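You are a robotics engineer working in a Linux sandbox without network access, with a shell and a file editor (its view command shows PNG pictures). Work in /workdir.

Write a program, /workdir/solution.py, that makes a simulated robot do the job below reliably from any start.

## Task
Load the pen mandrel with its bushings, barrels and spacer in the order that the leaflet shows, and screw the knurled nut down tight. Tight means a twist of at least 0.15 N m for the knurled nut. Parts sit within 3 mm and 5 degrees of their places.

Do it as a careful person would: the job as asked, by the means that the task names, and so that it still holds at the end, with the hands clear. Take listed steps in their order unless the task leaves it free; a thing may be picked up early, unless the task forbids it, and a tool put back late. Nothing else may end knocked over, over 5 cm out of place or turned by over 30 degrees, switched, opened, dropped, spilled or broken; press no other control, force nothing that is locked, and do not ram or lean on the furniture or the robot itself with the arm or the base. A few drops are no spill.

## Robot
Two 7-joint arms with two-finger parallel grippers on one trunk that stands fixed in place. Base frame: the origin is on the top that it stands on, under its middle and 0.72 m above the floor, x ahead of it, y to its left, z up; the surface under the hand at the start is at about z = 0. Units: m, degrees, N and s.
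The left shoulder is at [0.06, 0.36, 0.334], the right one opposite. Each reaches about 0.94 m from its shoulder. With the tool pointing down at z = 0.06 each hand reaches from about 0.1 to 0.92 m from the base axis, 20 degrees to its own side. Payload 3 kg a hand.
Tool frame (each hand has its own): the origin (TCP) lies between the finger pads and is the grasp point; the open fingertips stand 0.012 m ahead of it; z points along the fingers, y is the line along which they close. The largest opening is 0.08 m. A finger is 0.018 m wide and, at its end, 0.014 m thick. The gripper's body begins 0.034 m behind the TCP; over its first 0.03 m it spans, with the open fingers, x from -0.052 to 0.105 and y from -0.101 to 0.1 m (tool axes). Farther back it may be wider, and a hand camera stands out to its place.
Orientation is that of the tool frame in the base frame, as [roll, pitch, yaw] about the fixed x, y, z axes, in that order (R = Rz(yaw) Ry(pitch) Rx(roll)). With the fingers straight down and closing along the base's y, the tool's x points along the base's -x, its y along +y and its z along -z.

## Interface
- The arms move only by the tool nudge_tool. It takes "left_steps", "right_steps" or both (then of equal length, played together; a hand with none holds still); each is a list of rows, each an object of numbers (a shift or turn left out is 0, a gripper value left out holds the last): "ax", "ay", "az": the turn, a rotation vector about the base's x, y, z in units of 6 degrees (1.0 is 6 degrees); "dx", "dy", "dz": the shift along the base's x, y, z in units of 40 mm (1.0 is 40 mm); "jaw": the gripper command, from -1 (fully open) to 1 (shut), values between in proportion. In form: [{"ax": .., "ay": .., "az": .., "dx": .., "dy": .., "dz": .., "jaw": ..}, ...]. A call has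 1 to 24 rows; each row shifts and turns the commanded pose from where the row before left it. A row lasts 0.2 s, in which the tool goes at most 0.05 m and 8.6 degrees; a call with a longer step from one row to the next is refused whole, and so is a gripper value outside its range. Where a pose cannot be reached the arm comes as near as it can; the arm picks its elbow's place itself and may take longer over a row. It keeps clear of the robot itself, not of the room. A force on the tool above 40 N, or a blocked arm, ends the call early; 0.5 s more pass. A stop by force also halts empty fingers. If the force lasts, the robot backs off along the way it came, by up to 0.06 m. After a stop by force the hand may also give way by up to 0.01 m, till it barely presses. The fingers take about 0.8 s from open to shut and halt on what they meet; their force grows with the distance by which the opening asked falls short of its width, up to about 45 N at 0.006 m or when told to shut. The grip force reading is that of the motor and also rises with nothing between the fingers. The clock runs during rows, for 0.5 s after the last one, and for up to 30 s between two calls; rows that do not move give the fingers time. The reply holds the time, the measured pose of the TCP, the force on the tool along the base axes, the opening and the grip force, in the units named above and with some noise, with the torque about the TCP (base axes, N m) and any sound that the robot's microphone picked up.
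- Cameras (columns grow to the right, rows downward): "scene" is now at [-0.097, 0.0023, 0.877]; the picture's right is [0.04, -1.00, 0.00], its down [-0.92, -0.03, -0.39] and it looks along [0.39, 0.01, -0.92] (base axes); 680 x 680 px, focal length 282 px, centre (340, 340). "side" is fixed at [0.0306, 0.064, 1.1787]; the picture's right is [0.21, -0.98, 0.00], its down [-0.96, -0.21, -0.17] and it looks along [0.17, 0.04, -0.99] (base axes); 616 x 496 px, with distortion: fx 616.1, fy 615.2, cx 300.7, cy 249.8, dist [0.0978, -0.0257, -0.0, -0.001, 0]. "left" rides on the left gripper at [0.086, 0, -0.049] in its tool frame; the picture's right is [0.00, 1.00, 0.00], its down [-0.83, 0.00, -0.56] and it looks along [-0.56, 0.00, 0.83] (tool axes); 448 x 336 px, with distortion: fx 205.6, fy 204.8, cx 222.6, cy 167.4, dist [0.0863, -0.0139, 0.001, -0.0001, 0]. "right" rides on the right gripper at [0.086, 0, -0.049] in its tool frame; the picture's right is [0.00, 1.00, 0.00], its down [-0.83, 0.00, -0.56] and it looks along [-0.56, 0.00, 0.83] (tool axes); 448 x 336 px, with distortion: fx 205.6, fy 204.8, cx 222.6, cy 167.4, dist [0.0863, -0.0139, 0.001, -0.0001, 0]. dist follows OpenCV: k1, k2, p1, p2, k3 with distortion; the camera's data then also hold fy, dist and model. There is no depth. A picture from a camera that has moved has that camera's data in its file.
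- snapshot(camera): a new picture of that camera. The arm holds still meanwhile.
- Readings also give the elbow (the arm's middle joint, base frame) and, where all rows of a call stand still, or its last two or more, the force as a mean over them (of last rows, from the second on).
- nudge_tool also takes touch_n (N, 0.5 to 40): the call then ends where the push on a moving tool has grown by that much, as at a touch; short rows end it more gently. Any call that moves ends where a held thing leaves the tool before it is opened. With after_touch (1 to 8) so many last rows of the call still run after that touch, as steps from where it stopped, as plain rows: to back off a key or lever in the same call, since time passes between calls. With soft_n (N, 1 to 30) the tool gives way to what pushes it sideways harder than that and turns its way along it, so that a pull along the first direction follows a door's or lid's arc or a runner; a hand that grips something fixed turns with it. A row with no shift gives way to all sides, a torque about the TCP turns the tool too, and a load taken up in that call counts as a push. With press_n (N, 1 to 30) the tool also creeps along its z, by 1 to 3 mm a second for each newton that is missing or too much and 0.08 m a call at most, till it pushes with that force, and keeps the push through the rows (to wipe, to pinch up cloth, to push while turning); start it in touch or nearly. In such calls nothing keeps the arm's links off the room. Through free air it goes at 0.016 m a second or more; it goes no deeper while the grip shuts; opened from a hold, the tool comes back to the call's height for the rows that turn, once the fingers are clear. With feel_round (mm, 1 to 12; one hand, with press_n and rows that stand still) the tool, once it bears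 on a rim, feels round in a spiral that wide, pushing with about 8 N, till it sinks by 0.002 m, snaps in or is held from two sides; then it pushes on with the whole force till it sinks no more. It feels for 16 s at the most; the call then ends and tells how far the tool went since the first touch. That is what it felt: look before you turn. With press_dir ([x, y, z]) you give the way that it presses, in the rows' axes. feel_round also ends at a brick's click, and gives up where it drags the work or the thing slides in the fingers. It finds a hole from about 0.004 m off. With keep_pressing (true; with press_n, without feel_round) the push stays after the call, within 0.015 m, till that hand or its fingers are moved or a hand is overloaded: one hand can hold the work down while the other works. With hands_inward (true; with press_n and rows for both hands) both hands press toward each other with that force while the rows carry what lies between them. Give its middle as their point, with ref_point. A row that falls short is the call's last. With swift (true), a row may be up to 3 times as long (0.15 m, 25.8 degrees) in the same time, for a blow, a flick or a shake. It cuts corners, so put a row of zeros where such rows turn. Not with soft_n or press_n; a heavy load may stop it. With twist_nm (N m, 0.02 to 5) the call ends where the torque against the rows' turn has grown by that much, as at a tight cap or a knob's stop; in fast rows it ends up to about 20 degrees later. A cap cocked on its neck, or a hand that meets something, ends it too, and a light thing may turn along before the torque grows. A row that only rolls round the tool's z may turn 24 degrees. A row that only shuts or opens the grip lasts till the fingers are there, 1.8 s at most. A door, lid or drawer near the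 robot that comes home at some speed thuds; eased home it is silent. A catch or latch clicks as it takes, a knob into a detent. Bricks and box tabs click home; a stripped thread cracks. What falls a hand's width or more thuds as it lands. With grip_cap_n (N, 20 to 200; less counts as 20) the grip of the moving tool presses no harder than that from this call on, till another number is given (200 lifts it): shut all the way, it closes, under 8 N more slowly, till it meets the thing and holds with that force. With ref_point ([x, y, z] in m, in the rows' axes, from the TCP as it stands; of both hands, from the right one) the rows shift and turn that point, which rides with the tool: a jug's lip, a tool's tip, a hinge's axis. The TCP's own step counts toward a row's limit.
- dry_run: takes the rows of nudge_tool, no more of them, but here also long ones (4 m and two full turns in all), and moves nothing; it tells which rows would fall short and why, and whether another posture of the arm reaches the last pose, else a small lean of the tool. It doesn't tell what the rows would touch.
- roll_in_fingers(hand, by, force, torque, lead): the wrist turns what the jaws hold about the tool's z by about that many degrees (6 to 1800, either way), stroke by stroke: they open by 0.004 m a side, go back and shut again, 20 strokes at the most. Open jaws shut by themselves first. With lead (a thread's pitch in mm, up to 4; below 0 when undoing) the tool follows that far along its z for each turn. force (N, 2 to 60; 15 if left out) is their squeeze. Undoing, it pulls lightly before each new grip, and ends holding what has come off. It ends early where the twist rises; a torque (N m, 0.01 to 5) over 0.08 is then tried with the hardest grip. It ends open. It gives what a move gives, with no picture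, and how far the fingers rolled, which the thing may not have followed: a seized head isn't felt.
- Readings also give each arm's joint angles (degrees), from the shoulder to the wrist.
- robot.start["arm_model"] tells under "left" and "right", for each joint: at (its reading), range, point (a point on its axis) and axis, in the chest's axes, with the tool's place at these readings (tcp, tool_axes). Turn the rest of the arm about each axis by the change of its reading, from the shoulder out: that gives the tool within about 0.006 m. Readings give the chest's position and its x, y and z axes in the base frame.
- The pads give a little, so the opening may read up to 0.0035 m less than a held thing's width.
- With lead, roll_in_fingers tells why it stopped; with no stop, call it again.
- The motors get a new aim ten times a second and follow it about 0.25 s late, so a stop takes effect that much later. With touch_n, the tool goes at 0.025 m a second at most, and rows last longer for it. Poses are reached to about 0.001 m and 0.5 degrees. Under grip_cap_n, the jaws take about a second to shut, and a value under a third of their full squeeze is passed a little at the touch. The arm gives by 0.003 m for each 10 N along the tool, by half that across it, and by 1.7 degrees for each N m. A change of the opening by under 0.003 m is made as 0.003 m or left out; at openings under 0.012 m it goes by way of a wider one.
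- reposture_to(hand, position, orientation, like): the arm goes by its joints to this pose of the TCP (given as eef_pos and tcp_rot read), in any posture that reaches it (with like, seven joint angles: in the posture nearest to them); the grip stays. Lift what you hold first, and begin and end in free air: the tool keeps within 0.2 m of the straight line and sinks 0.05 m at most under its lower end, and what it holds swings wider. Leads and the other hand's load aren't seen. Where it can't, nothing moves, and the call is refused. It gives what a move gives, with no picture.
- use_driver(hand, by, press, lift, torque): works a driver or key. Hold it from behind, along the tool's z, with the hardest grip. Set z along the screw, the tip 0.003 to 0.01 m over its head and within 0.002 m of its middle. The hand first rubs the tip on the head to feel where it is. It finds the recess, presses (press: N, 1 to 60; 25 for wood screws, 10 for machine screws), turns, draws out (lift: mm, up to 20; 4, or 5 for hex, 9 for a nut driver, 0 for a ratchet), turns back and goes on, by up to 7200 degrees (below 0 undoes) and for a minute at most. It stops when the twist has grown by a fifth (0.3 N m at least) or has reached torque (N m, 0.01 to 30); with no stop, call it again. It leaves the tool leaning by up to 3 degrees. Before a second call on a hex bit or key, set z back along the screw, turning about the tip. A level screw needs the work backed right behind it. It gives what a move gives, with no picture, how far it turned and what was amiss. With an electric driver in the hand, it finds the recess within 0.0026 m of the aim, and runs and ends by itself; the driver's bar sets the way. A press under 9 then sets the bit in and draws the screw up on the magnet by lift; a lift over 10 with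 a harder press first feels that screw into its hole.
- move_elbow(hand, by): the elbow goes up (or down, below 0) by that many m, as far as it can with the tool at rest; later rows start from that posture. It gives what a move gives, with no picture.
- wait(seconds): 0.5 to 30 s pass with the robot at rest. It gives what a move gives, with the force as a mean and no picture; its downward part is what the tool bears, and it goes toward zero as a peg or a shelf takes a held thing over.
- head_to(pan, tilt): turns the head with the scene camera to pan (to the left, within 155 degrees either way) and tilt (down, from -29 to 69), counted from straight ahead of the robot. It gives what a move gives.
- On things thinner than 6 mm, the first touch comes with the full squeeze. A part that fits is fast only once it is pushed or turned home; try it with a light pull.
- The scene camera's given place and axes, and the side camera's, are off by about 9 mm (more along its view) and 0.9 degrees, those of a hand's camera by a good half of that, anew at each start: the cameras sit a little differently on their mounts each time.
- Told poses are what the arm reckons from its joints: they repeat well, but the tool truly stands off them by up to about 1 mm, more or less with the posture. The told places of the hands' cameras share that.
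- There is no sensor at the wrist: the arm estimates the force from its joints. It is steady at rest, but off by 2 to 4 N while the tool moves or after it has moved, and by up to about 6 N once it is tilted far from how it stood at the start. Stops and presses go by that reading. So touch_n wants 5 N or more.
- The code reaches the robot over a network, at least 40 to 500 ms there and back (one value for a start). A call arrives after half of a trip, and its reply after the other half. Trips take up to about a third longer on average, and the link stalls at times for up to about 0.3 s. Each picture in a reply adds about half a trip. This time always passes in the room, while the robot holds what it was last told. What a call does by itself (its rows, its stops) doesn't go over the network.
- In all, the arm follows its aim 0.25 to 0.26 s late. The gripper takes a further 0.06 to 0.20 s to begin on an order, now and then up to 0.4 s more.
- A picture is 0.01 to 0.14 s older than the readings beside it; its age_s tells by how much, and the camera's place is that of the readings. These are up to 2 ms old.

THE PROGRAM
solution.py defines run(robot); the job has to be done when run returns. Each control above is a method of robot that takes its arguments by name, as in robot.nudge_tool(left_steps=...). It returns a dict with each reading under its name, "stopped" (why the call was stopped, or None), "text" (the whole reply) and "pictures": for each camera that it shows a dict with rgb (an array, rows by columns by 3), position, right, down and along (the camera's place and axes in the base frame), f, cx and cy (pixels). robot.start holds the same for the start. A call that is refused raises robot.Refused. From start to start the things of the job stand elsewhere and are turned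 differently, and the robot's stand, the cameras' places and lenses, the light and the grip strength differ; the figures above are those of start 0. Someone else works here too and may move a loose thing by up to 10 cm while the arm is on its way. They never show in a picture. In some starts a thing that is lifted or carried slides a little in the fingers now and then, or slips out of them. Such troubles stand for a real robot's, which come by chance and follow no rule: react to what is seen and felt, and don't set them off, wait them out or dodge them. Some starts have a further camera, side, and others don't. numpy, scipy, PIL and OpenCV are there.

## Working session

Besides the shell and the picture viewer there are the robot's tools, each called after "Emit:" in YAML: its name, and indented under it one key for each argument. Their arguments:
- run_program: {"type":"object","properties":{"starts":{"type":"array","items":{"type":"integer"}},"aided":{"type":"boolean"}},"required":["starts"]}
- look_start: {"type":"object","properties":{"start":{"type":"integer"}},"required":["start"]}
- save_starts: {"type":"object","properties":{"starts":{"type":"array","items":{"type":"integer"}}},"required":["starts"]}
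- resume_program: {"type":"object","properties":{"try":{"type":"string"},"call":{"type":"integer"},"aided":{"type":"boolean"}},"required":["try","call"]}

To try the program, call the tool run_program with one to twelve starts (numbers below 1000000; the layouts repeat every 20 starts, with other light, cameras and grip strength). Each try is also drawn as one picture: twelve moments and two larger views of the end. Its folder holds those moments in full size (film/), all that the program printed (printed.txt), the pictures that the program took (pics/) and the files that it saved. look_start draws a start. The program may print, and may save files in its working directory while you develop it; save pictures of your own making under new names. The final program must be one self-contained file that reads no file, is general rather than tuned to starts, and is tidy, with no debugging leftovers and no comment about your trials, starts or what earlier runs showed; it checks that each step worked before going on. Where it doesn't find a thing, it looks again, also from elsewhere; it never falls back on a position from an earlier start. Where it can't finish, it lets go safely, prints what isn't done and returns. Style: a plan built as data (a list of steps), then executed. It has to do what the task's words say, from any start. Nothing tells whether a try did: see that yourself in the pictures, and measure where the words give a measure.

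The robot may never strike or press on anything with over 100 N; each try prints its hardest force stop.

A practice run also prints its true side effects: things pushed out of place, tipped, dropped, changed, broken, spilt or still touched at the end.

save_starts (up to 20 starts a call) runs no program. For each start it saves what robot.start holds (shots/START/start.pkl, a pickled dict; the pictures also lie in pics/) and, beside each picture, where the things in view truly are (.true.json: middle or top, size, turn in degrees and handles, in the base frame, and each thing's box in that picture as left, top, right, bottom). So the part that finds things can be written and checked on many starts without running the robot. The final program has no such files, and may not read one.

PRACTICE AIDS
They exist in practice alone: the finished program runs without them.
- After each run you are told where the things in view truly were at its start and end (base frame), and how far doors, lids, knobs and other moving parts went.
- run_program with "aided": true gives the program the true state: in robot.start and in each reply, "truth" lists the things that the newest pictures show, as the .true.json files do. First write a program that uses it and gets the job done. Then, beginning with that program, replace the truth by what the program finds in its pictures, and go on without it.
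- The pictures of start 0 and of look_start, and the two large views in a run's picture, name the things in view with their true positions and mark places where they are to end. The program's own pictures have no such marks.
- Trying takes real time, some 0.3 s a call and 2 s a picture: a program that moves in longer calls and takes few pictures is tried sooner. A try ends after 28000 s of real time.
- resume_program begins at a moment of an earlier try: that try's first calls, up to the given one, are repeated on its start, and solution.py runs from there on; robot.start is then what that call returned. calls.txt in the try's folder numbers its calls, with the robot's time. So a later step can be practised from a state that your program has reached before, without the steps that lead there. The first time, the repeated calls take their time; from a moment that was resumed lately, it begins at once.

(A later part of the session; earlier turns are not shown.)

```bash
cd /workdir && sed -n 1,340p src/50_job.py
```

```text
# ------------------------------------------------------------------------------------------
# The job
# ------------------------------------------------------------------------------------------

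ORDER = (STEEL, WALNUT, BRASS, MAPLE, STEEL, SPACER, NUT)       # as the leaflet shows it
LOWEST_AT_ROD = 0.160                                           # lower down, the rod meets the palm
NEAR_LOOKS = ((0.15, 0.0), (0.35, 0.0), (0.35, 0.25), (0.18, 0.20))     # on the left, and mirrored
FAR_LOOKS = ((0.30, 0.45), (0.52, 0.42), (0.52, 0.20), (0.0, 0.16), (0.30, 0.65), (0.08, 0.58))
BENCH_GRID = grid([0.27, 0], [0.40, 0.75], 0.002, 0.01)         # where parts are sought
NUT_START = ROD_TOP - 0.002                                     # where the nut meets the thread
NUT_GRIP = 0.195                                                # the pads cover the nut all its way down
STROKE = -35.0 * np.arange(1, 8)                                # the stops of one stroke on the nut
PINCH_OPENING = 0.07                                            # the fingers pass the barrels at this opening
BARREL_DRAG = 2.0                                               # how far the nut turns the barrels as it tightens
TIGHT = 0.15                                                    # N m
OUTLINE_CONTRAST = 0.13                                         # a part shows more, the bare rod less
PECKS = [(0, 0)] + [(radius * np.cos(angle), radius * np.sin(angle)) for radius, count in ((0.0013, 6), (0.0026, 12))
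                    for angle in np.arange(count) * 2 * np.pi / count]


class Job:
    def __init__(self, robot):
        self.link = Link(robot)
        self.arms = [Arm(self.link, "left"), Arm(self.link, "right")]
        self.loader = None      # the arm that works at the rod
        self.at_rod = False     # whether a part has been brought over the rod and may be on it
        self.foot = None        # [x, y, yaw] of the mandrel
        self.leaflet = None     # [x, y, yaw] of the leaflet's lower edge
        self.parts = []         # the loose parts
        self.loaded = []        # the kinds on the rod, from below
        self.held = None        # the part in the fingers
        self.thread_left = 0.0  # how far the nut may still be from its seat
        self.views = []         # the views from which the cameras were calibrated
        self.aimed = None       # the arm and the pose of the reach under way
        self.failed = []        # the reaches that did not work
        self.troubled = False   # whether the last attempt at a step has failed

    # -- getting about ---------------------------------------------------------------------

    @property
    def rod(self):
        return self.foot * [1, 1, 0]

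    @property
    def seat(self):
        return COLLAR_TOP + sum(kind.height for kind in self.loaded)

    def other(self, arm):
        return self.arms[arm is self.arms[0]]

    def mandrel(self, loaded):
        """The foot, the rod and the parts on it, as obstacles."""
        axes, seat = turn(UP, self.foot[2]), COLLAR_TOP
        shapes = [box(self.rod + FOOT[2] / 2 * UP, FOOT, axes),
                  capsule(self.rod, self.rod + (COLLAR_TOP - 0.008) * UP, 0.009),
                  capsule(self.rod, self.rod + (ROD_TOP - 0.003) * UP, 0.004)]
        for kind in loaded:
            shapes.append(box(self.rod + (seat + kind.height / 2) * UP, [kind.width, kind.width, kind.height], axes))
            seat += kind.height
        return shapes

    def room(self, arm):
        """What this arm must keep clear of, but for the mandrel and the parts; the other arm is parked."""
        other = self.other(arm)
        return (CAMERA_POST + WALL_AND_SHELF + arm.chain.stand() + other.chain.stand()
                + other.chain.body(other.parked) + [leaflet_obstacle(self.leaflet)])

    def obstacles(self, arm, but=None, loaded=None):
        parts = [part.obstacle for part in self.parts if part is not but]
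        return self.room(arm) + self.mandrel(loaded or self.loaded) + parts

    def plan(self, arm, poses, merits, opening, obstacles, detour=True, least=LEAST_CLEARANCE):
        """The best reach of an arm to one of these poses, directly or by a detour."""
        twist = np.abs(poses[:, 3] - arm.facing(poses))
        merits = merits - 0.01 * twist
        for failed_arm, pose in self.failed:
            merits = merits - 12 * (failed_arm is arm) * (np.abs(poses - pose) < [0.02, 0.02, 0.02, 25, 15]).all(1)
        usable = np.flatnonzero(twist < 205)
        poses, obstacles = poses[usable], obstacles + self.arms[0].chain.keep_out() + self.arms[1].chain.keep_out()
        hovers, room = ways_down(poses, gripper_spheres(opening, arm.chain.mirror), obstacles, least)
        task = poses, hovers, room, merits[usable], opening, obstacles, least
        reaches = find_reaches(arm.chain, arm.joints, arm.pose, *task)[:1]
        if detour and not (reaches and reaches[0].merit > -10):
            reaches += [replace(reach, merit=reach.merit - 3, detour=True)
                        for reach in find_reaches(arm.chain, arm.midway_posture, arm.midway, *task)]
        best = max(reaches, key=lambda reach: reach.merit, default=None)
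        return best and replace(best, choice=usable[best.choice])

    def go(self, arm, reach):
        """Bring an arm to a reach's hover pose, with the other arm out of the way."""
        self.park(self.other(arm))
        if reach.detour:
            self.withdraw(arm, arm.midway, arm.midway_posture)
        self.aimed = arm, reach.pose
        arm.travel(reach.hover, reach.posture)
        if np.abs(arm.joints - reach.posture).max() > 15:
            raise Trouble(f"the {arm.side} arm did not take the planned posture")

    def check_way(self, arm, way, obstacles, least=0.0):
        if arm.gaps_along(way, obstacles).min() < least:
            raise Trouble(f"the {arm.side} hand's way is not free")

    def rise(self, arm):
        """Bring a hand up from wherever it has stopped: straight off the rod, else by the freest slant.
        Where the robot holds it back from itself, it gives way towards the open."""
        for _ in range(4):
            pose = arm.pose
            if np.linalg.norm((pose[:3] - self.rod)[:2]) < 0.03 and pose[2] < TRAVEL_HEIGHT - 0.015:
                goals = [hover_over(pose)]
            else:
                way = (arm.midway - pose) * [1, 1, 0, 0, 0]
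                goals = hovers_over(pose) + arm.held_back * way * 0.03 / max(np.linalg.norm(way), 0.03)
            obstacles = self.obstacles(arm)
            if not arm.try_move(max(goals, key=lambda goal: np.minimum(arm.gaps_along([goal], obstacles), 0.01).sum())):
                return
        raise Trouble(f"the {arm.side} hand is stuck")

    def withdraw(self, arm, pose, posture):
        """Bring an arm to a pose in the open, if need be by the way that it came."""
        while arm.trail and not self.plan(arm, pose[None], 0, arm.opening, self.obstacles(arm), detour=False):
            arm.retrace()
        arm.travel(pose, posture)

    def park(self, arm):
        if arm.trail:
            self.withdraw(arm, arm.parking, arm.parked)
            arm.trail.clear()

    def park_both(self):
        for arm in self.arms:
            arm.travel(arm.parking, arm.parked)
            arm.trail.clear()

    # -- finding things --------------------------------------------------------------------

    def find_mandrel(self):
        for pan, tilt in ((0, 65), (20, 60), (-20, 60)):
            self.link.call("head_to", pan=pan, tilt=tilt)
            view = View(self.link.call("snapshot", camera="scene")["pictures"]["scene"])
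            self.foot, self.leaflet = find_foot(view), find_leaflet([view])
            if self.foot is not None and self.leaflet is not None:
                self.loader = min(self.arms, key=lambda arm: arm.strain(self.rod))
                return
        raise Trouble("the mandrel or the leaflet is not to be seen")

    def calibrate(self):
        """See the foot from several sides with each hand; this gives the cameras' mounts and the rod's place."""
        self.views = []
        for arm in (self.other(self.loader), self.loader):
            facing, views = arm.facing(self.rod), []
            for side, opening in ((-110, 0.08), (-20, 0.05), (70, 0.03), (160, 0.05)):
                poses = np.array([[*(self.rod + heading(facing) * out)[:2], TRAVEL_HEIGHT, facing + side + off, tilt]
                                  for out in (0, 0.04, 0.08) for off in range(-30, 31, 10) for tilt in (0, 10)])
                merits = (-100 * np.linalg.norm(poses[:, :2] - self.rod[:2], axis=1)
                          - 0.1 * np.abs(poses[:, 3] - facing - side) - 0.2 * poses[:, 4])
                reach = self.plan(arm, poses, merits, 0.08, grown(self.obstacles(arm), 0.015))
                if reach:
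                    self.go(arm, reach)
                    arm.set_opening(opening)
                    views.append(arm.look())
            self.fit_mount(arm, views)
            views += self.scan(arm, NEAR_LOOKS)
            self.fit_mount(arm, views)
            self.views += [(arm, view) for view in views]

    def fit_mount(self, arm, views):
        """Fit an arm's camera to its views, and take the places of the foot and the leaflet from them."""
        fit = fit_camera(views, self.foot) if views else None
        if fit is None:
            raise Trouble(f"the {arm.side} hand's camera does not show the mandrel's foot well")
        arm.mount, self.foot = fit
        views = [view.remount(arm.mount) for view in views] + [view for _, view in self.views]
        leaflet = find_leaflet(views, self.leaflet, (0.006, 0.008, 2), (8, 13, 5))
        self.leaflet = self.leaflet if leaflet is None else leaflet

    def study(self, arm, view):
        arm.bench = view.study(self.room(arm) + self.mandrel(self.loaded), arm.bench).bench
        return view

    def look(self, arm):
        return self.study(arm, arm.look())

    def scan(self, arm, points):
        """Views of these points on the bench, mirrored to the arm's side, as far as it can give them."""
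        views = []
        for x, y in points:
            poses = np.array([[x, y * arm.chain.mirror, 0, yaw, tilt]
                              for yaw in range(-240, 241, 30) for tilt in (30, 20, 10, 0)], float)
            camera, along = tool_axes(poses) @ arm.camera_place, tool_axes(poses) @ arm.camera_axes[:, 2]
            poses[:, :3] += along * ((TRAVEL_HEIGHT + camera[:, 2:]) / along[:, 2:]) - camera
            reach = self.plan(arm, poses, 0.1 * poses[:, 4], 0.08, self.obstacles(arm))
            if reach:
                self.go(arm, reach)
                arm.set_opening(0.08)
                views.append(self.look(arm))
        return views

    def missing(self):
        """The kinds of the loose parts whose places are not known."""
        return list((Counter(ORDER[len(self.loaded):]) - Counter(part.kind for part in self.parts)).elements())

    def update(self, views):
        """Bring the list of loose parts up to date with these views."""
        self.parts = find_parts(views, BENCH_GRID, ORDER[len(self.loaded):], self.parts)

    def look_closer(self, sightings):
        """Seek what is missing close beside the known parts, and on the mandrel's foot."""
        mandrel, foot_grid = self.mandrel(self.loaded), grid(self.rod, FOOT[:2] / 2, 0.002, FOOT[2] + 0.01)
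        for points, masked in ((BENCH_GRID, mandrel), (foot_grid, mandrel[1:])):
            if self.missing():
                for arm, view in sightings:
                    view.study(self.room(arm) + masked + [part.obstacle for part in self.parts], arm.bench)
                self.parts += find_parts([view for _, view in sightings], points, self.missing(), [])
        for arm, view in sightings:
            self.study(arm, view)

    def find_all(self):
        self.update([self.study(arm, view) for arm, view in self.views])
        self.look_closer(self.views)
        self.seek(lambda: not self.missing())

    def seek(self, found):
        """Look over the bench, ever farther afield, till what is sought is found."""
        sightings = []
        first = self.aimed[0] if self.aimed else self.loader
        second = self.other(first)
        for arm, points in ((first, NEAR_LOOKS), (second, NEAR_LOOKS), (second, FAR_LOOKS), (first, FAR_LOOKS)):
            if found():
                return
            sightings += [(arm, view) for view in self.scan(arm, points)]
            self.update([view for _, view in sightings])
            self.look_closer(sightings)
        if not found():
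            raise Trouble(f"not to be seen: {', '.join(kind.name for kind in self.missing())}")

    def inspect(self, part):
        """Look at a part afresh, with each hand."""
        x, y = part.centre[:2]
        views = [view for arm in self.arms for view in self.scan(arm, [(x, y * arm.chain.mirror)])]
        self.parts.remove(part)
        self.update(views)

    def follow(self, part, views):
        """The part as these views show it, if the last of them shows that it is still there."""
        self.update(views if fit_part(part, views[-1:], 0.006).score > LEAST_SCORE else views[-1:])
        for seen in self.parts:
            if seen.kind is part.kind and seen.lean == part.lean and np.linalg.norm(seen.centre - part.centre) < 0.007:
                if part.lean != 90 or abs(wrap(seen.yaw - part.yaw, 360 if part.kind.hub else 180)) < 30:
                    return seen
        raise Trouble(f"the {part.kind.name} is not as it was last seen")

    # -- handling parts --------------------------------------------------------------------

    def best_take(self, part, for_rod, loaded=None, least=LEAST_CLEARANCE):
        """The best way for either hand to take a part, if there is one; the rod is loaded as it is or as told."""
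        best = None
        for grasps in grasps_on(part):
            for arm in (self.loader, self.other(self.loader)):
                fit = grasps.for_rod & for_rod & (arm is self.loader)
                merits = grasps.merits - 12 * (for_rod & ~fit) - 3 * (arm is not self.loader)
                if best is None or best.reach.merit < merits.max():
                    obstacles = self.obstacles(arm, part, loaded)
                    reach = self.plan(arm, grasps.poses, merits, grasps.opening, obstacles, least=least)
                    if reach and (best is None or reach.merit > best.reach.merit):
                        best = Take(part, arm, reach, grasps.span, grasps.opening,
                                    grasps.tilts[reach.choice], fit[reach.choice])
            if best and best.reach.merit > -16 - 10 * for_rod:
                break
        return best

    def pick(self, take):
        """Take a part, looking at it on the way down, and lift it."""
        part, arm, reach, opening = take.part, take.arm, take.reach, take.opening
        self.go(arm, reach)
        arm.set_opening(opening)
        pose, views = reach.pose.copy(), []
        for gap in (0.09, 0.035, 0):
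            views.append(self.look(arm))
            seen = self.follow(part, views)
            pose[:2] += (seen.centre - part.centre)[:2]
            pose[3] += wrap(seen.yaw - part.yaw, 90) if part.kind.square or part.lean == 90 else 0
            part = seen
            halt = reach.above(pose, max(2 * part.centre[2] - part.floor - pose[2], 0) + gap) if gap else pose
            self.check_way(arm, [halt, pose], self.obstacles(arm, part), min(reach.clearance - LEAST_CLEARANCE, 0))
            guard = dict(touch_n=12) if reach.clearance < 0.012 or not gap else {}
            arm.move(halt, pace=None if gap else 0.01, **guard)
        arm.set_opening(0)
        self.parts.remove(part)
        if abs(arm.opening - take.span + 0.001) > (0.008 if part.lean == 90 and not take.for_rod else 0.002):
            arm.set_opening(opening)
            raise Trouble(f"what the fingers shut on is not the {part.kind.name}")
        self.held, arm.pace = Hold(arm, part), CARRYING_PACE
        arm.move(reach.above(pose, TRAVEL_HEIGHT - pose[2]))

    def free_spots(self, arm):
        """Places on the bench with much room round them, from which the loading hand can take a part."""
        spots = grid([0.29, self.rod[1] / 2], [0.16, 0.3], 0.02).reshape(-1, 3)
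        tall = self.room(self.loader) + self.mandrel(ORDER)
        gap = np.min([distance(spots + height * UP, tall) for height in (0.02, 0.06, 0.11, 0.2)], axis=0)
        gap = np.minimum(gap, distance(spots + 0.01 * UP, [part.obstacle for part in self.parts]) * 1.8)
        merit = np.minimum(gap, 0.13) - 0.05 * np.linalg.norm(spots - self.rod, axis=1)
        for worker in {arm, self.loader}:
            merit -= np.maximum(worker.strain(spots) - 0.08, 0) + 0.02 * worker.strain(spots)
        chosen = []
        for _ in range(20):
            spot = spots[merit.argmax()]
            merit[np.linalg.norm(spots - spot, axis=1) < 0.045] = -np.inf
            poses = np.array([[*spot[:2], lowest_tcp(0), yaw, 0] for yaw in range(-240, 241, 20)])
            reach = self.plan(self.loader, poses, 0, 0.04, self.obstacles(self.loader, loaded=ORDER))
            chosen += [spot] if reach and reach.merit > -8 else []
            if len(chosen) == 4:
                break
        return chosen

    def choose_spot(self, tilt):
        """A free spot for what the hand holds and the reach to it, at this tilt or else at a smaller one.
        A part that will not stand upright there has to lie so that it is good to take again."""
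        hold, arm = self.held, self.held.arm
        spots, yaws = self.free_spots(arm), np.arange(-330, 331, 15.0)
        poses = np.reshape([hold.resting(spot, yaw, tilt) for spot in spots for yaw in yaws], (-1, 5))
        merits, choices = -3.0 * np.repeat(np.arange(len(spots)), len(yaws)), []
        for _ in range(5):
            reach = self.plan(arm, poses, merits, hold.span + FINGER_ROOM, grown(self.obstacles(arm), 0.005))
            if reach is None:
                break
            part = hold.let_fall(reach.pose)
            again = self.best_take(part, False) if part.lean else None
            merit = reach.merit + (again.reach.merit if again else -100)
            choices.append((merit, spots[reach.choice // len(yaws)], reach))
            if not part.lean or (again and again.reach.merit > -27):
                break
            merits = merits - 30 * (np.abs(wrap(poses[:, 3] - reach.pose[3])) < 35)
        if not choices and abs(tilt) > 15:
            return self.choose_spot(tilt - 8 * np.sign(tilt))
        if not choices:
            raise Trouble(f"there is no free spot for the {hold.kind.name}")
        return max(choices, key=lambda choice: choice[0])[1:]
```

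```bash
cd /workdir && sed -n 340,670p src/50_job.py
```

```text
    def put_down(self, tilt):
        """Put what the hand holds on a free spot, with the tool at this tilt."""
        hold, arm = self.held, self.held.arm
        spot, reach = self.choose_spot(tilt)
        self.go(arm, reach)
        arm.move(reach.above(reach.pose, 0.035))
        hold.check()
        pose = hold.resting(spot, *reach.pose[3:])
        arm.try_move(pose, pace=0.005, touch_n=8)
        self.let_go()
        self.parts.append(hold.let_fall(pose))
        arm.move(reach.above(pose, 0.06), pace=0.02)
        views = [self.look(arm)]
        arm.move(reach.hover)
        self.update(views + [self.look(arm)])

    def let_go(self):
        self.held.arm.set_opening(self.held.span + FINGER_ROOM)
        self.held.arm.pace, self.held = EMPTY_PACE, None

    def make_room(self):
        """Move parts away from the rod that would be hard to take once it is loaded."""
        for kind in KINDS:
            stack = ORDER[:len(ORDER) - 1 - ORDER[::-1].index(kind)]
            near = [part for part in self.parts
                    if part.kind is kind and np.linalg.norm((part.centre - self.rod)[:2]) < 0.11]
            for part in near[:1] if len(near) < 2 else near[1:]:
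                later = self.best_take(part, False, stack)
                if later is None or later.reach.merit < -16:
                    now = self.best_take(part, False)
                    if now and (later is None or now.reach.merit > later.reach.merit + 4):
                        self.pick(now)
                        self.put_down(now.tilt)

    def next_take(self, kind):
        """How to take a part of this kind; else how to move one that is in its way; else how to squeeze in."""
        parts = [part for part in self.parts if part.kind is kind]
        neighbours = [other for other in self.parts if other not in parts
                      and any(np.linalg.norm(other.centre - part.centre) < 0.13 for part in parts)]
        for choices, least in ((parts, LEAST_CLEARANCE), (neighbours, LEAST_CLEARANCE), (parts, -0.001)):
            takes = [self.best_take(part, part in parts, least=least) for part in choices]
            if any(takes):
                return max(filter(None, takes), key=lambda take: take.reach.merit)
        self.inspect(parts[0])
        raise Trouble(f"neither hand reaches the {kind.name}")

    def fetch(self, kind):
        """Bring a part of this kind over the rod, upright in the loading hand."""
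        for _ in range(5):
            self.seek(lambda: any(part.kind is kind for part in self.parts))
            take = self.next_take(kind)
            self.pick(take)
            if take.for_rod and self.carry_to_rod(take.tilt):
                return
            self.put_down(take.tilt)
        raise Trouble(f"the {kind.name} could not be brought within reach")

    # -- at the rod ------------------------------------------------------------------------

    def reach_for_rod(self, yaw_step, tilt=0, centre=(0, 0, 0)):
        """A reach that brings this point of the loading tool on to the rod, if there is one."""
        arm, yaws = self.loader, self.foot[2] + BARREL_DRAG + np.arange(-360, 361, yaw_step)
        poses = np.array([[*self.rod[:2], LOWEST_AT_ROD, yaw, tilt] for yaw in yaws])
        poses[:, :2] -= (tool_axes(poses) @ centre)[:, :2]
        return self.plan(arm, poses, -0.03 * np.abs(yaws - arm.facing(self.rod)), 0.04, self.room(arm))

    def carry_to_rod(self, tilt):
        """Carry the held part over the rod, a barrel square with the foot; tells whether there was a way."""
        self.held.check()
        reach = self.reach_for_rod(90 if self.held.kind.square else 15, tilt, self.held.centre)
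        if reach:
            self.at_rod = True
            self.go(self.loader, reach)
            self.held.check()
        return bool(reach)

    def aim_at_rod(self, target):
        """Bring the held part's lower end just over the rod's top; coming from above takes up the joints' play."""
        for _ in range(4):
            miss = (target - self.held.tip) * [1, 1, 0]
            drop = self.held.tip[2] - (ROD_TOP + 0.004)
            if np.linalg.norm(miss) < 0.0003 and abs(drop) < 0.0015:
                break
            lift = max(0.010 - drop, 0.0)
            stopped = self.loader.shift([lift * UP] + [miss / 2] * 2 + [-(lift + drop) / 4 * UP] * 4, touch_n=12)
            if stopped:
                raise Trouble(f"the {self.held.kind.name} did not get over the rod: {stopped}")

    def thread_on(self):
        """Feel the held part on to the rod."""
        for offset in PECKS:
            self.aim_at_rod(self.rod + turn(UP, self.loader.pose[3])[:, :2] @ offset)
            self.loader.sink(0.018, pace=0.002, touch_n=10)
            if self.held.tip[2] < ROD_TOP - 0.011:
                return
            self.held.check()
        raise Trouble(f"the {self.held.kind.name} does not go on to the rod")

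    def is_on_rod(self, kind, height):
        """Look from the side, and in doubt from other sides, whether a part sits on the rod at this height."""
        arm, contrasts = self.loader, []
        yaws = arm.facing(self.rod) + np.arange(-195, 196, 15)
        level = max(height + kind.height / 2 + 0.05, 0.11)
        poses = np.array([[*(self.rod - 0.08 * heading(yaw))[:2], level, yaw, 0] for yaw in yaws])
        merits = -0.03 * np.abs(yaws - yaws.mean())
        for _ in range(3):
            reach = self.plan(arm, poses, merits, 0.08, self.obstacles(arm, loaded=self.loaded + [kind]))
            if reach is None:
                raise Trouble("there is no room to look at the rod")
            merits = merits - 20 * (np.abs(wrap(yaws - reach.pose[3])) < 40)
            self.go(arm, reach)
            arm.set_opening(0.08)
            arm.move(reach.pose)
            contrasts.append(outline_on_rod(self.look(arm), kind, self.rod + height * UP))
            arm.move(reach.hover)
            if abs(np.mean(contrasts) - OUTLINE_CONTRAST) > 0.05:
                break
        return np.mean(contrasts) > OUTLINE_CONTRAST

    def load(self, kind):
        """Put a part on the rod, unless it has slid on to it already, and see that it has gone down to its seat."""
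        arm = self.loader
        if not (self.at_rod and self.is_on_rod(kind, self.seat)):
            self.at_rod = False
            self.fetch(kind)
            self.thread_on()
            arm.sink(min(self.held.tip[2] - self.seat - 0.001, arm.position[2] - LOWEST_AT_ROD), pace=0.005, touch_n=12)
            self.let_go()
            arm.sink(arm.position[2] - TRAVEL_HEIGHT, pace=0.03)
            if not self.is_on_rod(kind, self.seat):
                raise Trouble(f"the {kind.name} is not in its seat")
        self.loaded.append(kind)
        self.at_rod = False

    def square_up(self, kind):
        """Pinch the barrel that was loaded last from the side, so that it stands square with the foot."""
        yaws, tilts = combinations(self.foot[2] + BARREL_DRAG + np.arange(-360, 361, 90), np.arange(50, 91, 5))
        poses = np.c_[np.tile(self.rod + (self.seat - 0.010) * UP, (len(yaws), 1)), yaws, tilts]
        reaches = {arm: self.plan(arm, poses, -0.1 * tilts - 3 * (arm is not self.loader), PINCH_OPENING,
                                  grown(self.obstacles(arm), 0.008)) for arm in self.arms}
        arm = max(filter(reaches.get, self.arms), key=lambda arm: reaches[arm].merit, default=None)
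        if arm is None:
            raise Trouble("there is no room beside the rod")
        reach = reaches[arm]
        self.go(arm, reach)
        arm.set_opening(PINCH_OPENING)
        self.check_way(arm, [reach.pose], self.obstacles(arm))
        arm.move(reach.pose, pace=0.01, touch_n=15)
        arm.set_opening(0)
        width = arm.opening
        arm.set_opening(PINCH_OPENING)
        arm.move(reach.hover, pace=0.02)
        if abs(width - kind.width) > 0.002:
            raise Trouble(f"the {kind.name} did not lie flat between the fingers")

    # -- the nut ---------------------------------------------------------------------------

    def wind_back(self, height):
        """Turn the loading hand back over the rod, till a stroke lies in the middle of its wrist's range."""
        arm = self.loader
        sense = np.sign(arm.chain.forward(arm.joints)[3][6, 2])
        yaw = arm.pose[3] + sense * (arm.chain.limits[6].mean() - arm.joints[6]) - STROKE[-1] / 2
        pose = np.r_[self.rod[:2], height, yaw, 0]
        self.check_way(arm, [pose], self.room(arm))
        arm.move(pose)

    def stroke(self):
        """Turn the gripped nut clockwise down the rod; gives the twist that was felt against it at each stop."""
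        arm, twists = self.loader, []
        offset, yaw = arm.aim[0] - self.rod, arm.pose[3]
        self.check_way(arm, [arm.pose + [0, 0, 0, STROKE[-1], 0]], self.room(arm))
        for angle in STROKE:
            arm.move(np.r_[self.rod + turn(UP, angle) @ offset + PITCH * angle / 360 * UP, yaw + angle, 0])
            twists.append(arm.twist)
        self.thread_left += PITCH * STROKE[-1] / 360
        return twists

    def start_nut(self):
        """Press the nut lightly on the rod, turn it, and try with a light pull whether the thread has caught."""
        arm, self.thread_left = self.loader, ROD_TOP - self.seat
        if self.at_rod and self.is_on_rod(NUT, NUT_START):
            return
        self.at_rod = False
        self.fetch(NUT)
        self.wind_back(TRAVEL_HEIGHT)
        self.held.check()
        self.aim_at_rod(self.rod)
        arm.sink(0.018, pace=0.002, touch_n=8)
        arm.sink(0.001)
        self.stroke()
        height = arm.position[2]
        arm.sink(-0.004)
        if self.held.lost or arm.position[2] > height + 0.0015:
            raise Trouble("the nut has not caught the thread")
        arm.sink(0.003)
        self.let_go()
        arm.sink(arm.position[2] - TRAVEL_HEIGHT, pace=0.03)

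    def tighten(self):
        """Run the nut down stroke by stroke under the hardest grip, till it is tight, and see that it is home.

        A single reading of the twist is rough, so each stop is averaged over the last four strokes."""
        arm, twists, idle, felt = self.loader, [], [], 0.0
        reach = self.reach_for_rod(15)
        if reach is None:
            raise Trouble("there is no way to the nut")
        self.go(arm, reach)
        arm.set_opening(NUT.width + FINGER_ROOM)
        self.wind_back(TRAVEL_HEIGHT)
        while self.thread_left > 0 or len(twists) < 4 or felt < TIGHT:
            if len(twists) == 18:
                raise Trouble("the nut does not get tight")
            self.wind_back(NUT_GRIP)
            idle.append(arm.twist)
            arm.set_opening(0)
            if abs(arm.opening - NUT.width + 0.001) > 0.002:
                raise Trouble("what the fingers shut on is not the nut")
            twists.append(self.stroke())
            arm.set_opening(NUT.width + FINGER_ROOM)
            idle.append(arm.twist)
            felt = np.mean(twists[-4:], axis=0).max() - np.mean(idle)
        height = nut_height(arm.look().study([], arm.bench), self.rod)
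        arm.sink(arm.position[2] - TRAVEL_HEIGHT, pace=0.03)
        if height is None or not -0.005 < height - self.seat < 0.002:
            raise Trouble("the nut is not down on the spacer")
        print(f"The nut is down on the spacer and withstands a twist of {felt:.2f} N m.")
        self.loaded.append(NUT)
        self.at_rod = False

    # -- troubles and the end --------------------------------------------------------------

    def recover(self):
        """Get the hands up and empty after a trouble, and look what has become of things."""
        arm = self.aimed[0] if self.aimed else None
        if arm is None:
            return
        self.link.call("wait", seconds=2)
        if self.held and self.held.lost:
            self.let_go()
        elif not self.held:
            self.failed.append(self.aimed)
            if arm.reading("finger_force") > 5:
                arm.set_opening(min(arm.opening + 0.014, 0.08))
        self.rise(arm)
        if self.held:
            self.put_down(arm.pose[4])
        elif arm.bench is not None:
            self.update([self.look(arm)])

    def clear_away(self):
        for arm in self.arms:
            self.park(arm)

    def give_up(self):
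        """Put down what is held, at worst right below the hand, and take the hands away."""
        with suppress(Exception):
            self.recover()
        with suppress(Exception):
            if self.held:
                arm = self.held.arm
                arm.sink(arm.position[2] - FINGERTIP, touch_n=8)
                self.let_go()
                arm.sink(arm.position[2] - TRAVEL_HEIGHT)
            self.clear_away()


@dataclass(frozen=True)
class Step:
    title: str
    action: object
    arguments: tuple = ()
    attempts: int = 4
    vital: bool = True      # whether the later steps depend on it


def steps_to_load(kind):
    yield Step(f"load the {kind.name}", Job.load, (kind,), attempts=30)
    if kind.square:
        yield Step(f"square the {kind.name}", Job.square_up, (kind,), attempts=3, vital=False)


PLAN = [
    Step("park the arms", Job.park_both),
    Step("find the mandrel and the leaflet", Job.find_mandrel),
    Step("calibrate the hands' cameras", Job.calibrate),
    Step("find the parts", Job.find_all),
    Step("make room round the rod", Job.make_room, attempts=30),
    *[step for kind in ORDER[:-1] for step in steps_to_load(kind)],
    Step("start the nut on the thread", Job.start_nut, attempts=30),
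    Step("screw the nut down tight", Job.tighten, attempts=3),
    Step("take the hands clear", Job.clear_away),
]


def carry_out(job, step):
    """Try a step till it has worked; tells whether it did."""
    for _ in range(step.attempts):
        try:
            if job.troubled:
                job.recover()
            step.action(job, *step.arguments)
            job.troubled = False
            return True
        except Exception as trouble:
            job.troubled = True
            print(f"Could not {step.title}: {trouble}.")
    return False


def run(robot):
    job, undone = Job(robot), []
    for index, step in enumerate(PLAN):
        if carry_out(job, step):
            continue
        if step.vital:
            undone += PLAN[index:]
            job.give_up()
            break
        undone.append(step)
    if undone:
        print("Not done:", "; ".join(step.title for step in undone) + ".")
    else:
        print("The mandrel is loaded and the nut is tight.")
```

```bash
cd /workdir && cat src/10_geom.py
```

```text
# ------------------------------------------------------------------------------------------
# Geometry: poses, the arms' chains and what they must keep clear of
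# ------------------------------------------------------------------------------------------

def turn(axis, degrees):
    """Rotation matrices about one axis, for any array of angles."""
    angle = np.radians(np.asarray(degrees, float))[..., None, None]
    cross = np.cross(np.eye(3), axis)
    return np.eye(3) + np.sin(angle) * cross + (1 - np.cos(angle)) * (cross @ cross)


def tool_axes(pose):
    return turn(UP, pose[..., 3]) @ turn([0, 1, 0], 180 + pose[..., 4])


def heading(degrees):
    return turn(UP, degrees)[..., 0]


def wrap(degrees, period=360):
    return (degrees + period / 2) % period - period / 2


def hover_over(pose, slant=0.0, lean=(0.0, 0.0)):
    """The pose drawn back to the travel height, on a slant that is this share of the tool's tilt and
    that leans besides by so much in x and y for each metre of rise."""
    along = tool_axes(pose * [1, 1, 1, 1, slant])[..., 2]
    hover = np.array(pose, float)
    hover[..., :3] += (along / along[..., 2:] + [*lean, 0]) * np.maximum(TRAVEL_HEIGHT - pose[..., 2:3], 0)
    return hover


def hovers_over(pose):
    """The hover poses from which a hand may come down to a pose, the plainest first."""
    return ([hover_over(pose, slant) for slant in (0.5, 0, 1)]
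            + [hover_over(pose, 0.5, lean) for lean in ((0.2, 0), (0, 0.2), (0, -0.2))])


def between(start, goal, fractions, pivot=None):
    """Poses from start to goal: on a straight line, or swung round the pivot, but not out towards the wall."""
    start, goal = np.broadcast_arrays(start, goal)
    poses = start + np.multiply.outer(fractions, goal - start)
    if pivot is not None:
        ends = [np.log((p[..., :2] - pivot[:2]) @ [1, 1j]) for p in (start, goal)]
        arm = np.exp(ends[0] + np.multiply.outer(fractions, ends[1] - ends[0]))
        poses[..., 0] = np.minimum(pivot[0] + arm.real, np.maximum(np.maximum(start, goal)[..., 0], 0.38))
        poses[..., 1] = pivot[1] + arm.imag
    return poses


def box(centre, size, axes=np.eye(3), radius=0.0):
    """An obstacle: a box, grown all round by the radius."""
    return np.array(centre, float), axes, np.array(size) / 2, radius


def ball(centre, radius):
    return box(centre, np.zeros(3), radius=radius)


def capsule(a, b, radius):
    a, b = np.array(a, float), np.array(b, float)
    axes = Rotation.align_vectors([b - a], [UP])[0].as_matrix()
    return box((a + b) / 2, [0, 0, np.linalg.norm(b - a)], axes, radius)


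def grown(obstacles, by):
    return [(centre, axes, half, radius + by) for centre, axes, half, radius in obstacles]


def distance(points, obstacles):
    """Distance from each point to the nearest obstacle, below 0 inside one."""
    points = np.asarray(points)
    nearest = np.full(points.shape[:-1], np.inf)
    for centre, axes, half, radius in obstacles:
        out = np.abs((points - centre) @ axes) - half
        gap = np.linalg.norm(np.maximum(out, 0), axis=-1) + np.minimum(out.max(-1), 0)
        nearest = np.minimum(nearest, gap - radius)
    return nearest


def gripper_spheres(opening, mirror):
    """Spheres [x, y, z, radius] in the tool frame that cover a hand; the fingers' six come first."""
    fingers = [[0, side * (opening / 2 + out), z, radius] for side in (1, -1)
               for out, z, radius in ((0.007, 0.003, 0.010), (0.012, -0.012, 0.012), (0.016, -0.027, 0.013))]
    body = ([[0, y, -0.055, 0.023] for y in np.linspace(-0.082, 0.082, 11)]
            + [[0, y, -0.087, 0.031] for y in np.linspace(-0.074, 0.074, 7)])
    back = [[-0.037, y, z, 0.018] for y in (-0.009, 0.009) for z in (-0.059, -0.078)]
    camera = [[0.092, 0, -0.066, 0.020], [0.062, 0, -0.088, 0.014], [0.038, 0, -0.100, 0.015]]
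    wrist = [[0, -0.058 * mirror, -0.125, 0.036], *[[x, 0.066 * mirror, -0.108, 0.022] for x in (-0.012, 0.012)],
             [0, 0, -0.130, 0.046], [0, 0, -0.165, 0.048], [0, 0, -0.207, 0.052], [0, 0, -0.250, 0.052]]
    return np.array(fingers + body + back + camera + wrist)


def clearance(centres, radii, obstacles):
    """The least gap between an arm's spheres and the obstacles or, fingers aside, the bench."""
    return np.minimum((distance(centres, obstacles) - radii).min(-1), (centres[..., 2] - radii)[..., 6:].min(-1))


class Chain:
    """One arm's kinematics, for many postures at once."""

    def __init__(self, model, chest):
        self.at, self.limits = np.array(model["at"]), np.array(model["range"], float)
        self.limits[3, 1] += 0.75 * JOINT_MARGIN    # the elbow needs less of a margin when it is folded
        self.points = np.array(model["point"]) + chest
        self.axes = np.array(model["axis"]) / np.linalg.norm(model["axis"], axis=1)[:, None]
        self.tcp = np.array(model["tcp"]) + chest
        self.tool = Rotation.from_matrix(np.array(model["tool_axes"]).T).as_matrix()
        self.shoulder = self.points[0]
        self.mirror = np.sign(self.shoulder[1])     # the arms are mirror images of each other

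    def forward(self, joints):
        """The TCP, the tool's axes, and each joint's point and axis."""
        rotation = np.broadcast_to(np.eye(3), joints.shape[:-1] + (3, 3))
        shift, points, axes = np.zeros(3), [], []
        for i, (point, axis) in enumerate(zip(self.points, self.axes)):
            points.append(rotation @ point + shift)
            axes.append(rotation @ axis)
            rotation = rotation @ turn(axis, joints[..., i] - self.at[i])
            shift = points[-1] - rotation @ point
        return rotation @ self.tcp + shift, rotation @ self.tool, np.stack(points, -2), np.stack(axes, -2)

    def spare(self, joints, axes=None):
        """The degrees that a posture has to spare at the joints' ends and in the elbow's swing."""
        axes = self.forward(joints)[3] if axes is None else axes
        room = np.minimum(joints - self.limits[:, 0], self.limits[:, 1] - joints).min(-1)
        swing = np.degrees(np.arcsin(np.abs(axes[..., 3, 2])))
        return np.minimum(room, np.interp(joints[..., 3], ELBOW_BENDS, ELBOW_SWINGS) - swing)

    def track(self, joints, poses, swivel=0.0):
        """The postures along paths of poses, with the least joint motion as the arm picks them, and the
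        degrees that each has to spare. A swivel, in degrees of joint motion for each pose, takes the elbow
        round the line from shoulder to wrist meanwhile."""
        joints = np.broadcast_to(joints, poses.shape[1:-1] + (7,))
        drift = np.zeros(joints.shape) + [-1, 0, 1, 0, 0, 0, 0]
        postures, spare = [], []
        for pose, wanted in zip(poses, tool_axes(poses)):
            for correction in range(3):
                tcp, tool, points, axes = self.forward(joints)
                error = np.concatenate([pose[..., :3] - tcp, np.cross(tool, wanted, axis=-2).sum(-1) / 2], -1)
                rates = np.concatenate([np.cross(axes, tcp[..., None, :] - points), axes], -1)
                gram = np.swapaxes(rates, -1, -2) @ rates + 1e-4 * np.eye(6)
                joints = joints + np.degrees(rates @ np.linalg.solve(gram, error[..., None]))[..., 0]
                if correction == 0 and np.any(swivel):
                    idle = np.linalg.svd(rates)[0][..., 6]
                    drift = idle * np.where(np.sum(idle * drift, -1) < 0, -1, 1)[..., None]
                    joints = joints + drift * np.asarray(swivel)[..., None]
            spare.append(np.where(np.linalg.norm(error, axis=-1) < 0.003, self.spare(joints, axes), -90))
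            postures.append(joints)
        return np.array(postures), np.array(spare)

    def spheres(self, joints, opening):
        """Centres and radii of spheres that cover the arm from the fingers up to the upper arm."""
        tcp, tool, points, axes = self.forward(joints)
        hand = gripper_spheres(opening, self.mirror)
        upper, elbow, wrist = points[..., 2, :], points[..., 3, :], points[..., 5, :]
        elbow_axis, wrist_axis, forearm = axes[..., 3, :], -self.mirror * axes[..., 5, :], axes[..., 4, :]
        forearm = forearm * np.sign(np.sum(forearm * (elbow - wrist), -1))[..., None]
        flange = tcp - 0.2 * tool[..., 2]
        links = [((wrist + flange) / 2, 0.054), (wrist, 0.055),
                 (wrist + 0.04 * wrist_axis, 0.055), (wrist + 0.08 * wrist_axis, 0.052),
                 (wrist + 0.08 * forearm + 0.08 * wrist_axis, 0.04),
                 (wrist + 0.15 * forearm + 0.06 * wrist_axis, 0.045),
                 (wrist + 0.23 * forearm, 0.06), (wrist + 0.31 * forearm, 0.06),
                 (elbow + 0.05 * elbow_axis, 0.062), (elbow - 0.05 * elbow_axis, 0.062),
                 (0.25 * self.shoulder + 0.75 * upper, 0.062), (0.55 * self.shoulder + 0.45 * upper, 0.062)]
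        centres = np.concatenate([tcp[..., None, :] + hand[:, :3] @ np.swapaxes(tool, -1, -2),
                                  np.stack([centre for centre, _ in links], -2)], -2)
        return centres, np.r_[hand[:, 3], [radius + 0.006 for _, radius in links]]

    def stand(self):
        """The arm's foot and column."""
        foot = self.shoulder * [1, 1, 0]
        return [capsule(foot - 0.05 * UP, foot + 0.01 * UP, 0.073), capsule(foot, foot + 0.24 * UP, 0.060),
                box(foot + [-0.058, 0, 0.009], [0.186, 0.175, 0.018]),
                capsule(foot + [-0.06, 0, 0.05], foot + [0, 0, 0.07], 0.07)]

    def keep_out(self):
        """The zone round the foot and the column that the robot keeps its hands out of."""
        foot = self.shoulder * [1, 1, 0]
        return [capsule(foot + 0.03 * UP, foot + 0.167 * UP, 0.101),
                capsule(foot + [-0.07, 0, 0.04], foot + 0.07 * UP, 0.106),
                capsule(foot + [-0.02, -0.04, 0], foot + [-0.02, 0.04, 0], 0.085)]

    def body(self, joints):
        """The arm above its column as obstacles, with the berth that the robot gives its moving links."""
        across = self.forward(joints)[3][1]
        centres, radii = self.spheres(joints, 0.08)
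        return ([capsule(self.shoulder - 0.086 * across, self.shoulder + 0.086 * across, 0.066)]
                + [capsule(self.shoulder + side * across, self.shoulder - 0.15 * UP, 0.070) for side in (0.035, -0.035)]
                + [ball(centre, radius + 0.06) for centre, radius in zip(centres[:-1], radii) if radius > 0.039]
                + [ball(centres[-1], radii[-1] + 0.01), ball(centres[:6].mean(0) + 0.06 * UP, 0.16)])


LEAST_CLEARANCE, JOINT_MARGIN = 0.003, 2.0
ELBOW_BENDS = (150, 162)    # an elbow that is bent so far ...
ELBOW_SWINGS = (32, 70)     # ... may swing out so far, and the arm still keeps to the planned posture
UPRIGHT_ARM = 6             # with its upper arm this near the upright, an arm can't be told how to swivel
CAMERA_POST = [capsule([0, 0, -0.05], [0, 0, 0.05], 0.059), box([-0.028, 0, 0.108], [0.20, 0.066, 0.036]),
               capsule([0.015, 0, 0.11], [-0.16, 0, 0.85], 0.025), capsule([-0.02, 0, 0.25], [-0.16, 0, 0.85], 0.045)]
BENCH = box([0.27, 0, 0], [0.76, 0.84, 0])
WALL_AND_SHELF = [box([0.87, 0, 0.5], [0.4, 3, 2]), box([0.70, 0, 0.615], [0.38, 3, 0.09]),
                  box([0.70, 0, 0.52], [0.24, 3, 0.12])]


@dataclass
class Reach:
    """A way to bring a hand to a pose: across to the hover pose, into a posture, then down."""
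    choice: int
    pose: np.ndarray
    hover: np.ndarray
    posture: np.ndarray
    clearance: float
    merit: float
    detour: bool = False

    def above(self, pose, rise):
        """A pose drawn back, parallel to this reach's way down, till it has risen by so much."""
        return pose + (self.hover - self.pose) * rise / (self.hover[2] - self.pose[2])


def ways_down(poses, hand, obstacles, least):
    """For each pose, the hover pose from which a hand comes down to it most freely, and its clearance on that way."""
    spread = hand[:, :3] @ np.swapaxes(tool_axes(poses), -1, -2)
    at_end = clearance(poses[:, None, :3] + spread, hand[:, 3], obstacles)
    hovers, room = poses.copy(), np.full(len(poses), least - 0.001)
    for trials in hovers_over(poses):
        gap = np.where(room < 0.015, at_end, 0)
        for level in between(trials, poses, np.linspace(0, 1, 13)[:-1]):
            better = gap > room + 0.001
            centres = level[better, None, :3] + spread[better]
            gap[better] = np.minimum(gap[better], clearance(centres, hand[:, 3], obstacles))
        better = gap > room + 0.001
        hovers[better], room[better] = trials[better], gap[better]
    return hovers, room


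def find_reaches(chain, joints, start, poses, hovers, room, merits, opening, obstacles, least):
    """The ways in which an arm can get to one of these poses with at least this clearance, best first."""
    way_down, room = between(hovers, poses, np.linspace(0, 1, 13)), room.copy()
    order = np.argsort(-(merits + worth(room)))
    order = order[room[order] > least]
    reaches, fractions = [], np.linspace(0, 1, 19)[1:]
    fading = np.clip(1.5 - 3 * fractions, 0, 1)     # what is lacking at the start is excused for a while
    spare_lacking = max(JOINT_MARGIN + 2 - chain.spare(joints), 0)
    gap_lacking = max(0.01 - clearance(*chain.spheres(joints, opening), obstacles), 0)
    for batch in np.array_split(order, 1 + len(order) // 32):
        if len(batch) == 0 or (reaches and reaches[0].merit > merits[batch[0]] + worth(room[batch[0]])):
            break
        across, spare = chain.track(joints, between(start, hovers[batch], fractions, chain.shoulder))
        spare = spare + np.outer(fading, spare_lacking)
        gap = clearance(*chain.spheres(across[1::2], opening), obstacles)
        gap = (gap + np.outer(fading[1::2], gap_lacking)).min(0)
        usable = (spare.min(0) > JOINT_MARGIN) & (gap > LEAST_CLEARANCE)
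        room[batch] = np.minimum(room[batch], gap)
        if not usable.any():
            continue

        # Each arrival is tried as it is and with the elbow swivelled by four amounts either way.
        batch, arrival = batch[usable], across[-1][usable]
        swivelled, spare = chain.track(arrival, np.tile(hovers[batch], (8, 2, 1, 1)), np.array([[-12.0], [12.0]]))
        swivelled, spare = swivelled[1::2], np.minimum.accumulate(spare)[1::2]
        postures = np.concatenate([arrival[None], swivelled.reshape(8, -1, 7)])
        spare[np.abs(swivelled[..., 1]) < UPRIGHT_ARM] = 0
        spare = np.concatenate([np.full((1, len(batch)), 90), spare.reshape(8, -1)])
        down, spare_down = chain.track(postures, np.repeat(way_down[:, None, batch], 9, 1))
        spare = np.minimum(spare, spare_down.min(0))
        gap = clearance(*chain.spheres(down[[0, 3, 6, 8, 10, 11, 12]], opening), obstacles).min(0)
        gap = np.minimum(gap, room[batch])
        merit = (merits[batch] + worth(gap) + 0.3 * np.minimum(spare, 10) - 3
                 - 0.01 * np.abs(postures - arrival).max(-1) - (postures[..., 2] / 35) ** 2
                 - (np.ptp(down[..., 4], axis=0) / 25) ** 2)
        merit[(spare < JOINT_MARGIN) | (gap < least)] = -np.inf
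        for column, (row, index) in enumerate(zip(merit.argmax(0), batch)):
            if np.isfinite(merit[row, column]):
                reaches.append(Reach(index, poses[index], hovers[index], postures[row, column],
                                     gap[row, column], merit[row, column]))
        reaches.sort(key=lambda reach: -reach.merit)
    return reaches


def worth(gap):
    """What a clearance counts for in a reach's merit: much while it is small, nothing more once ample."""
    return np.interp(gap, [-0.001, 0.002, 0.010, 0.020, 0.035], [-70, -34, -10, -3, 0])
```

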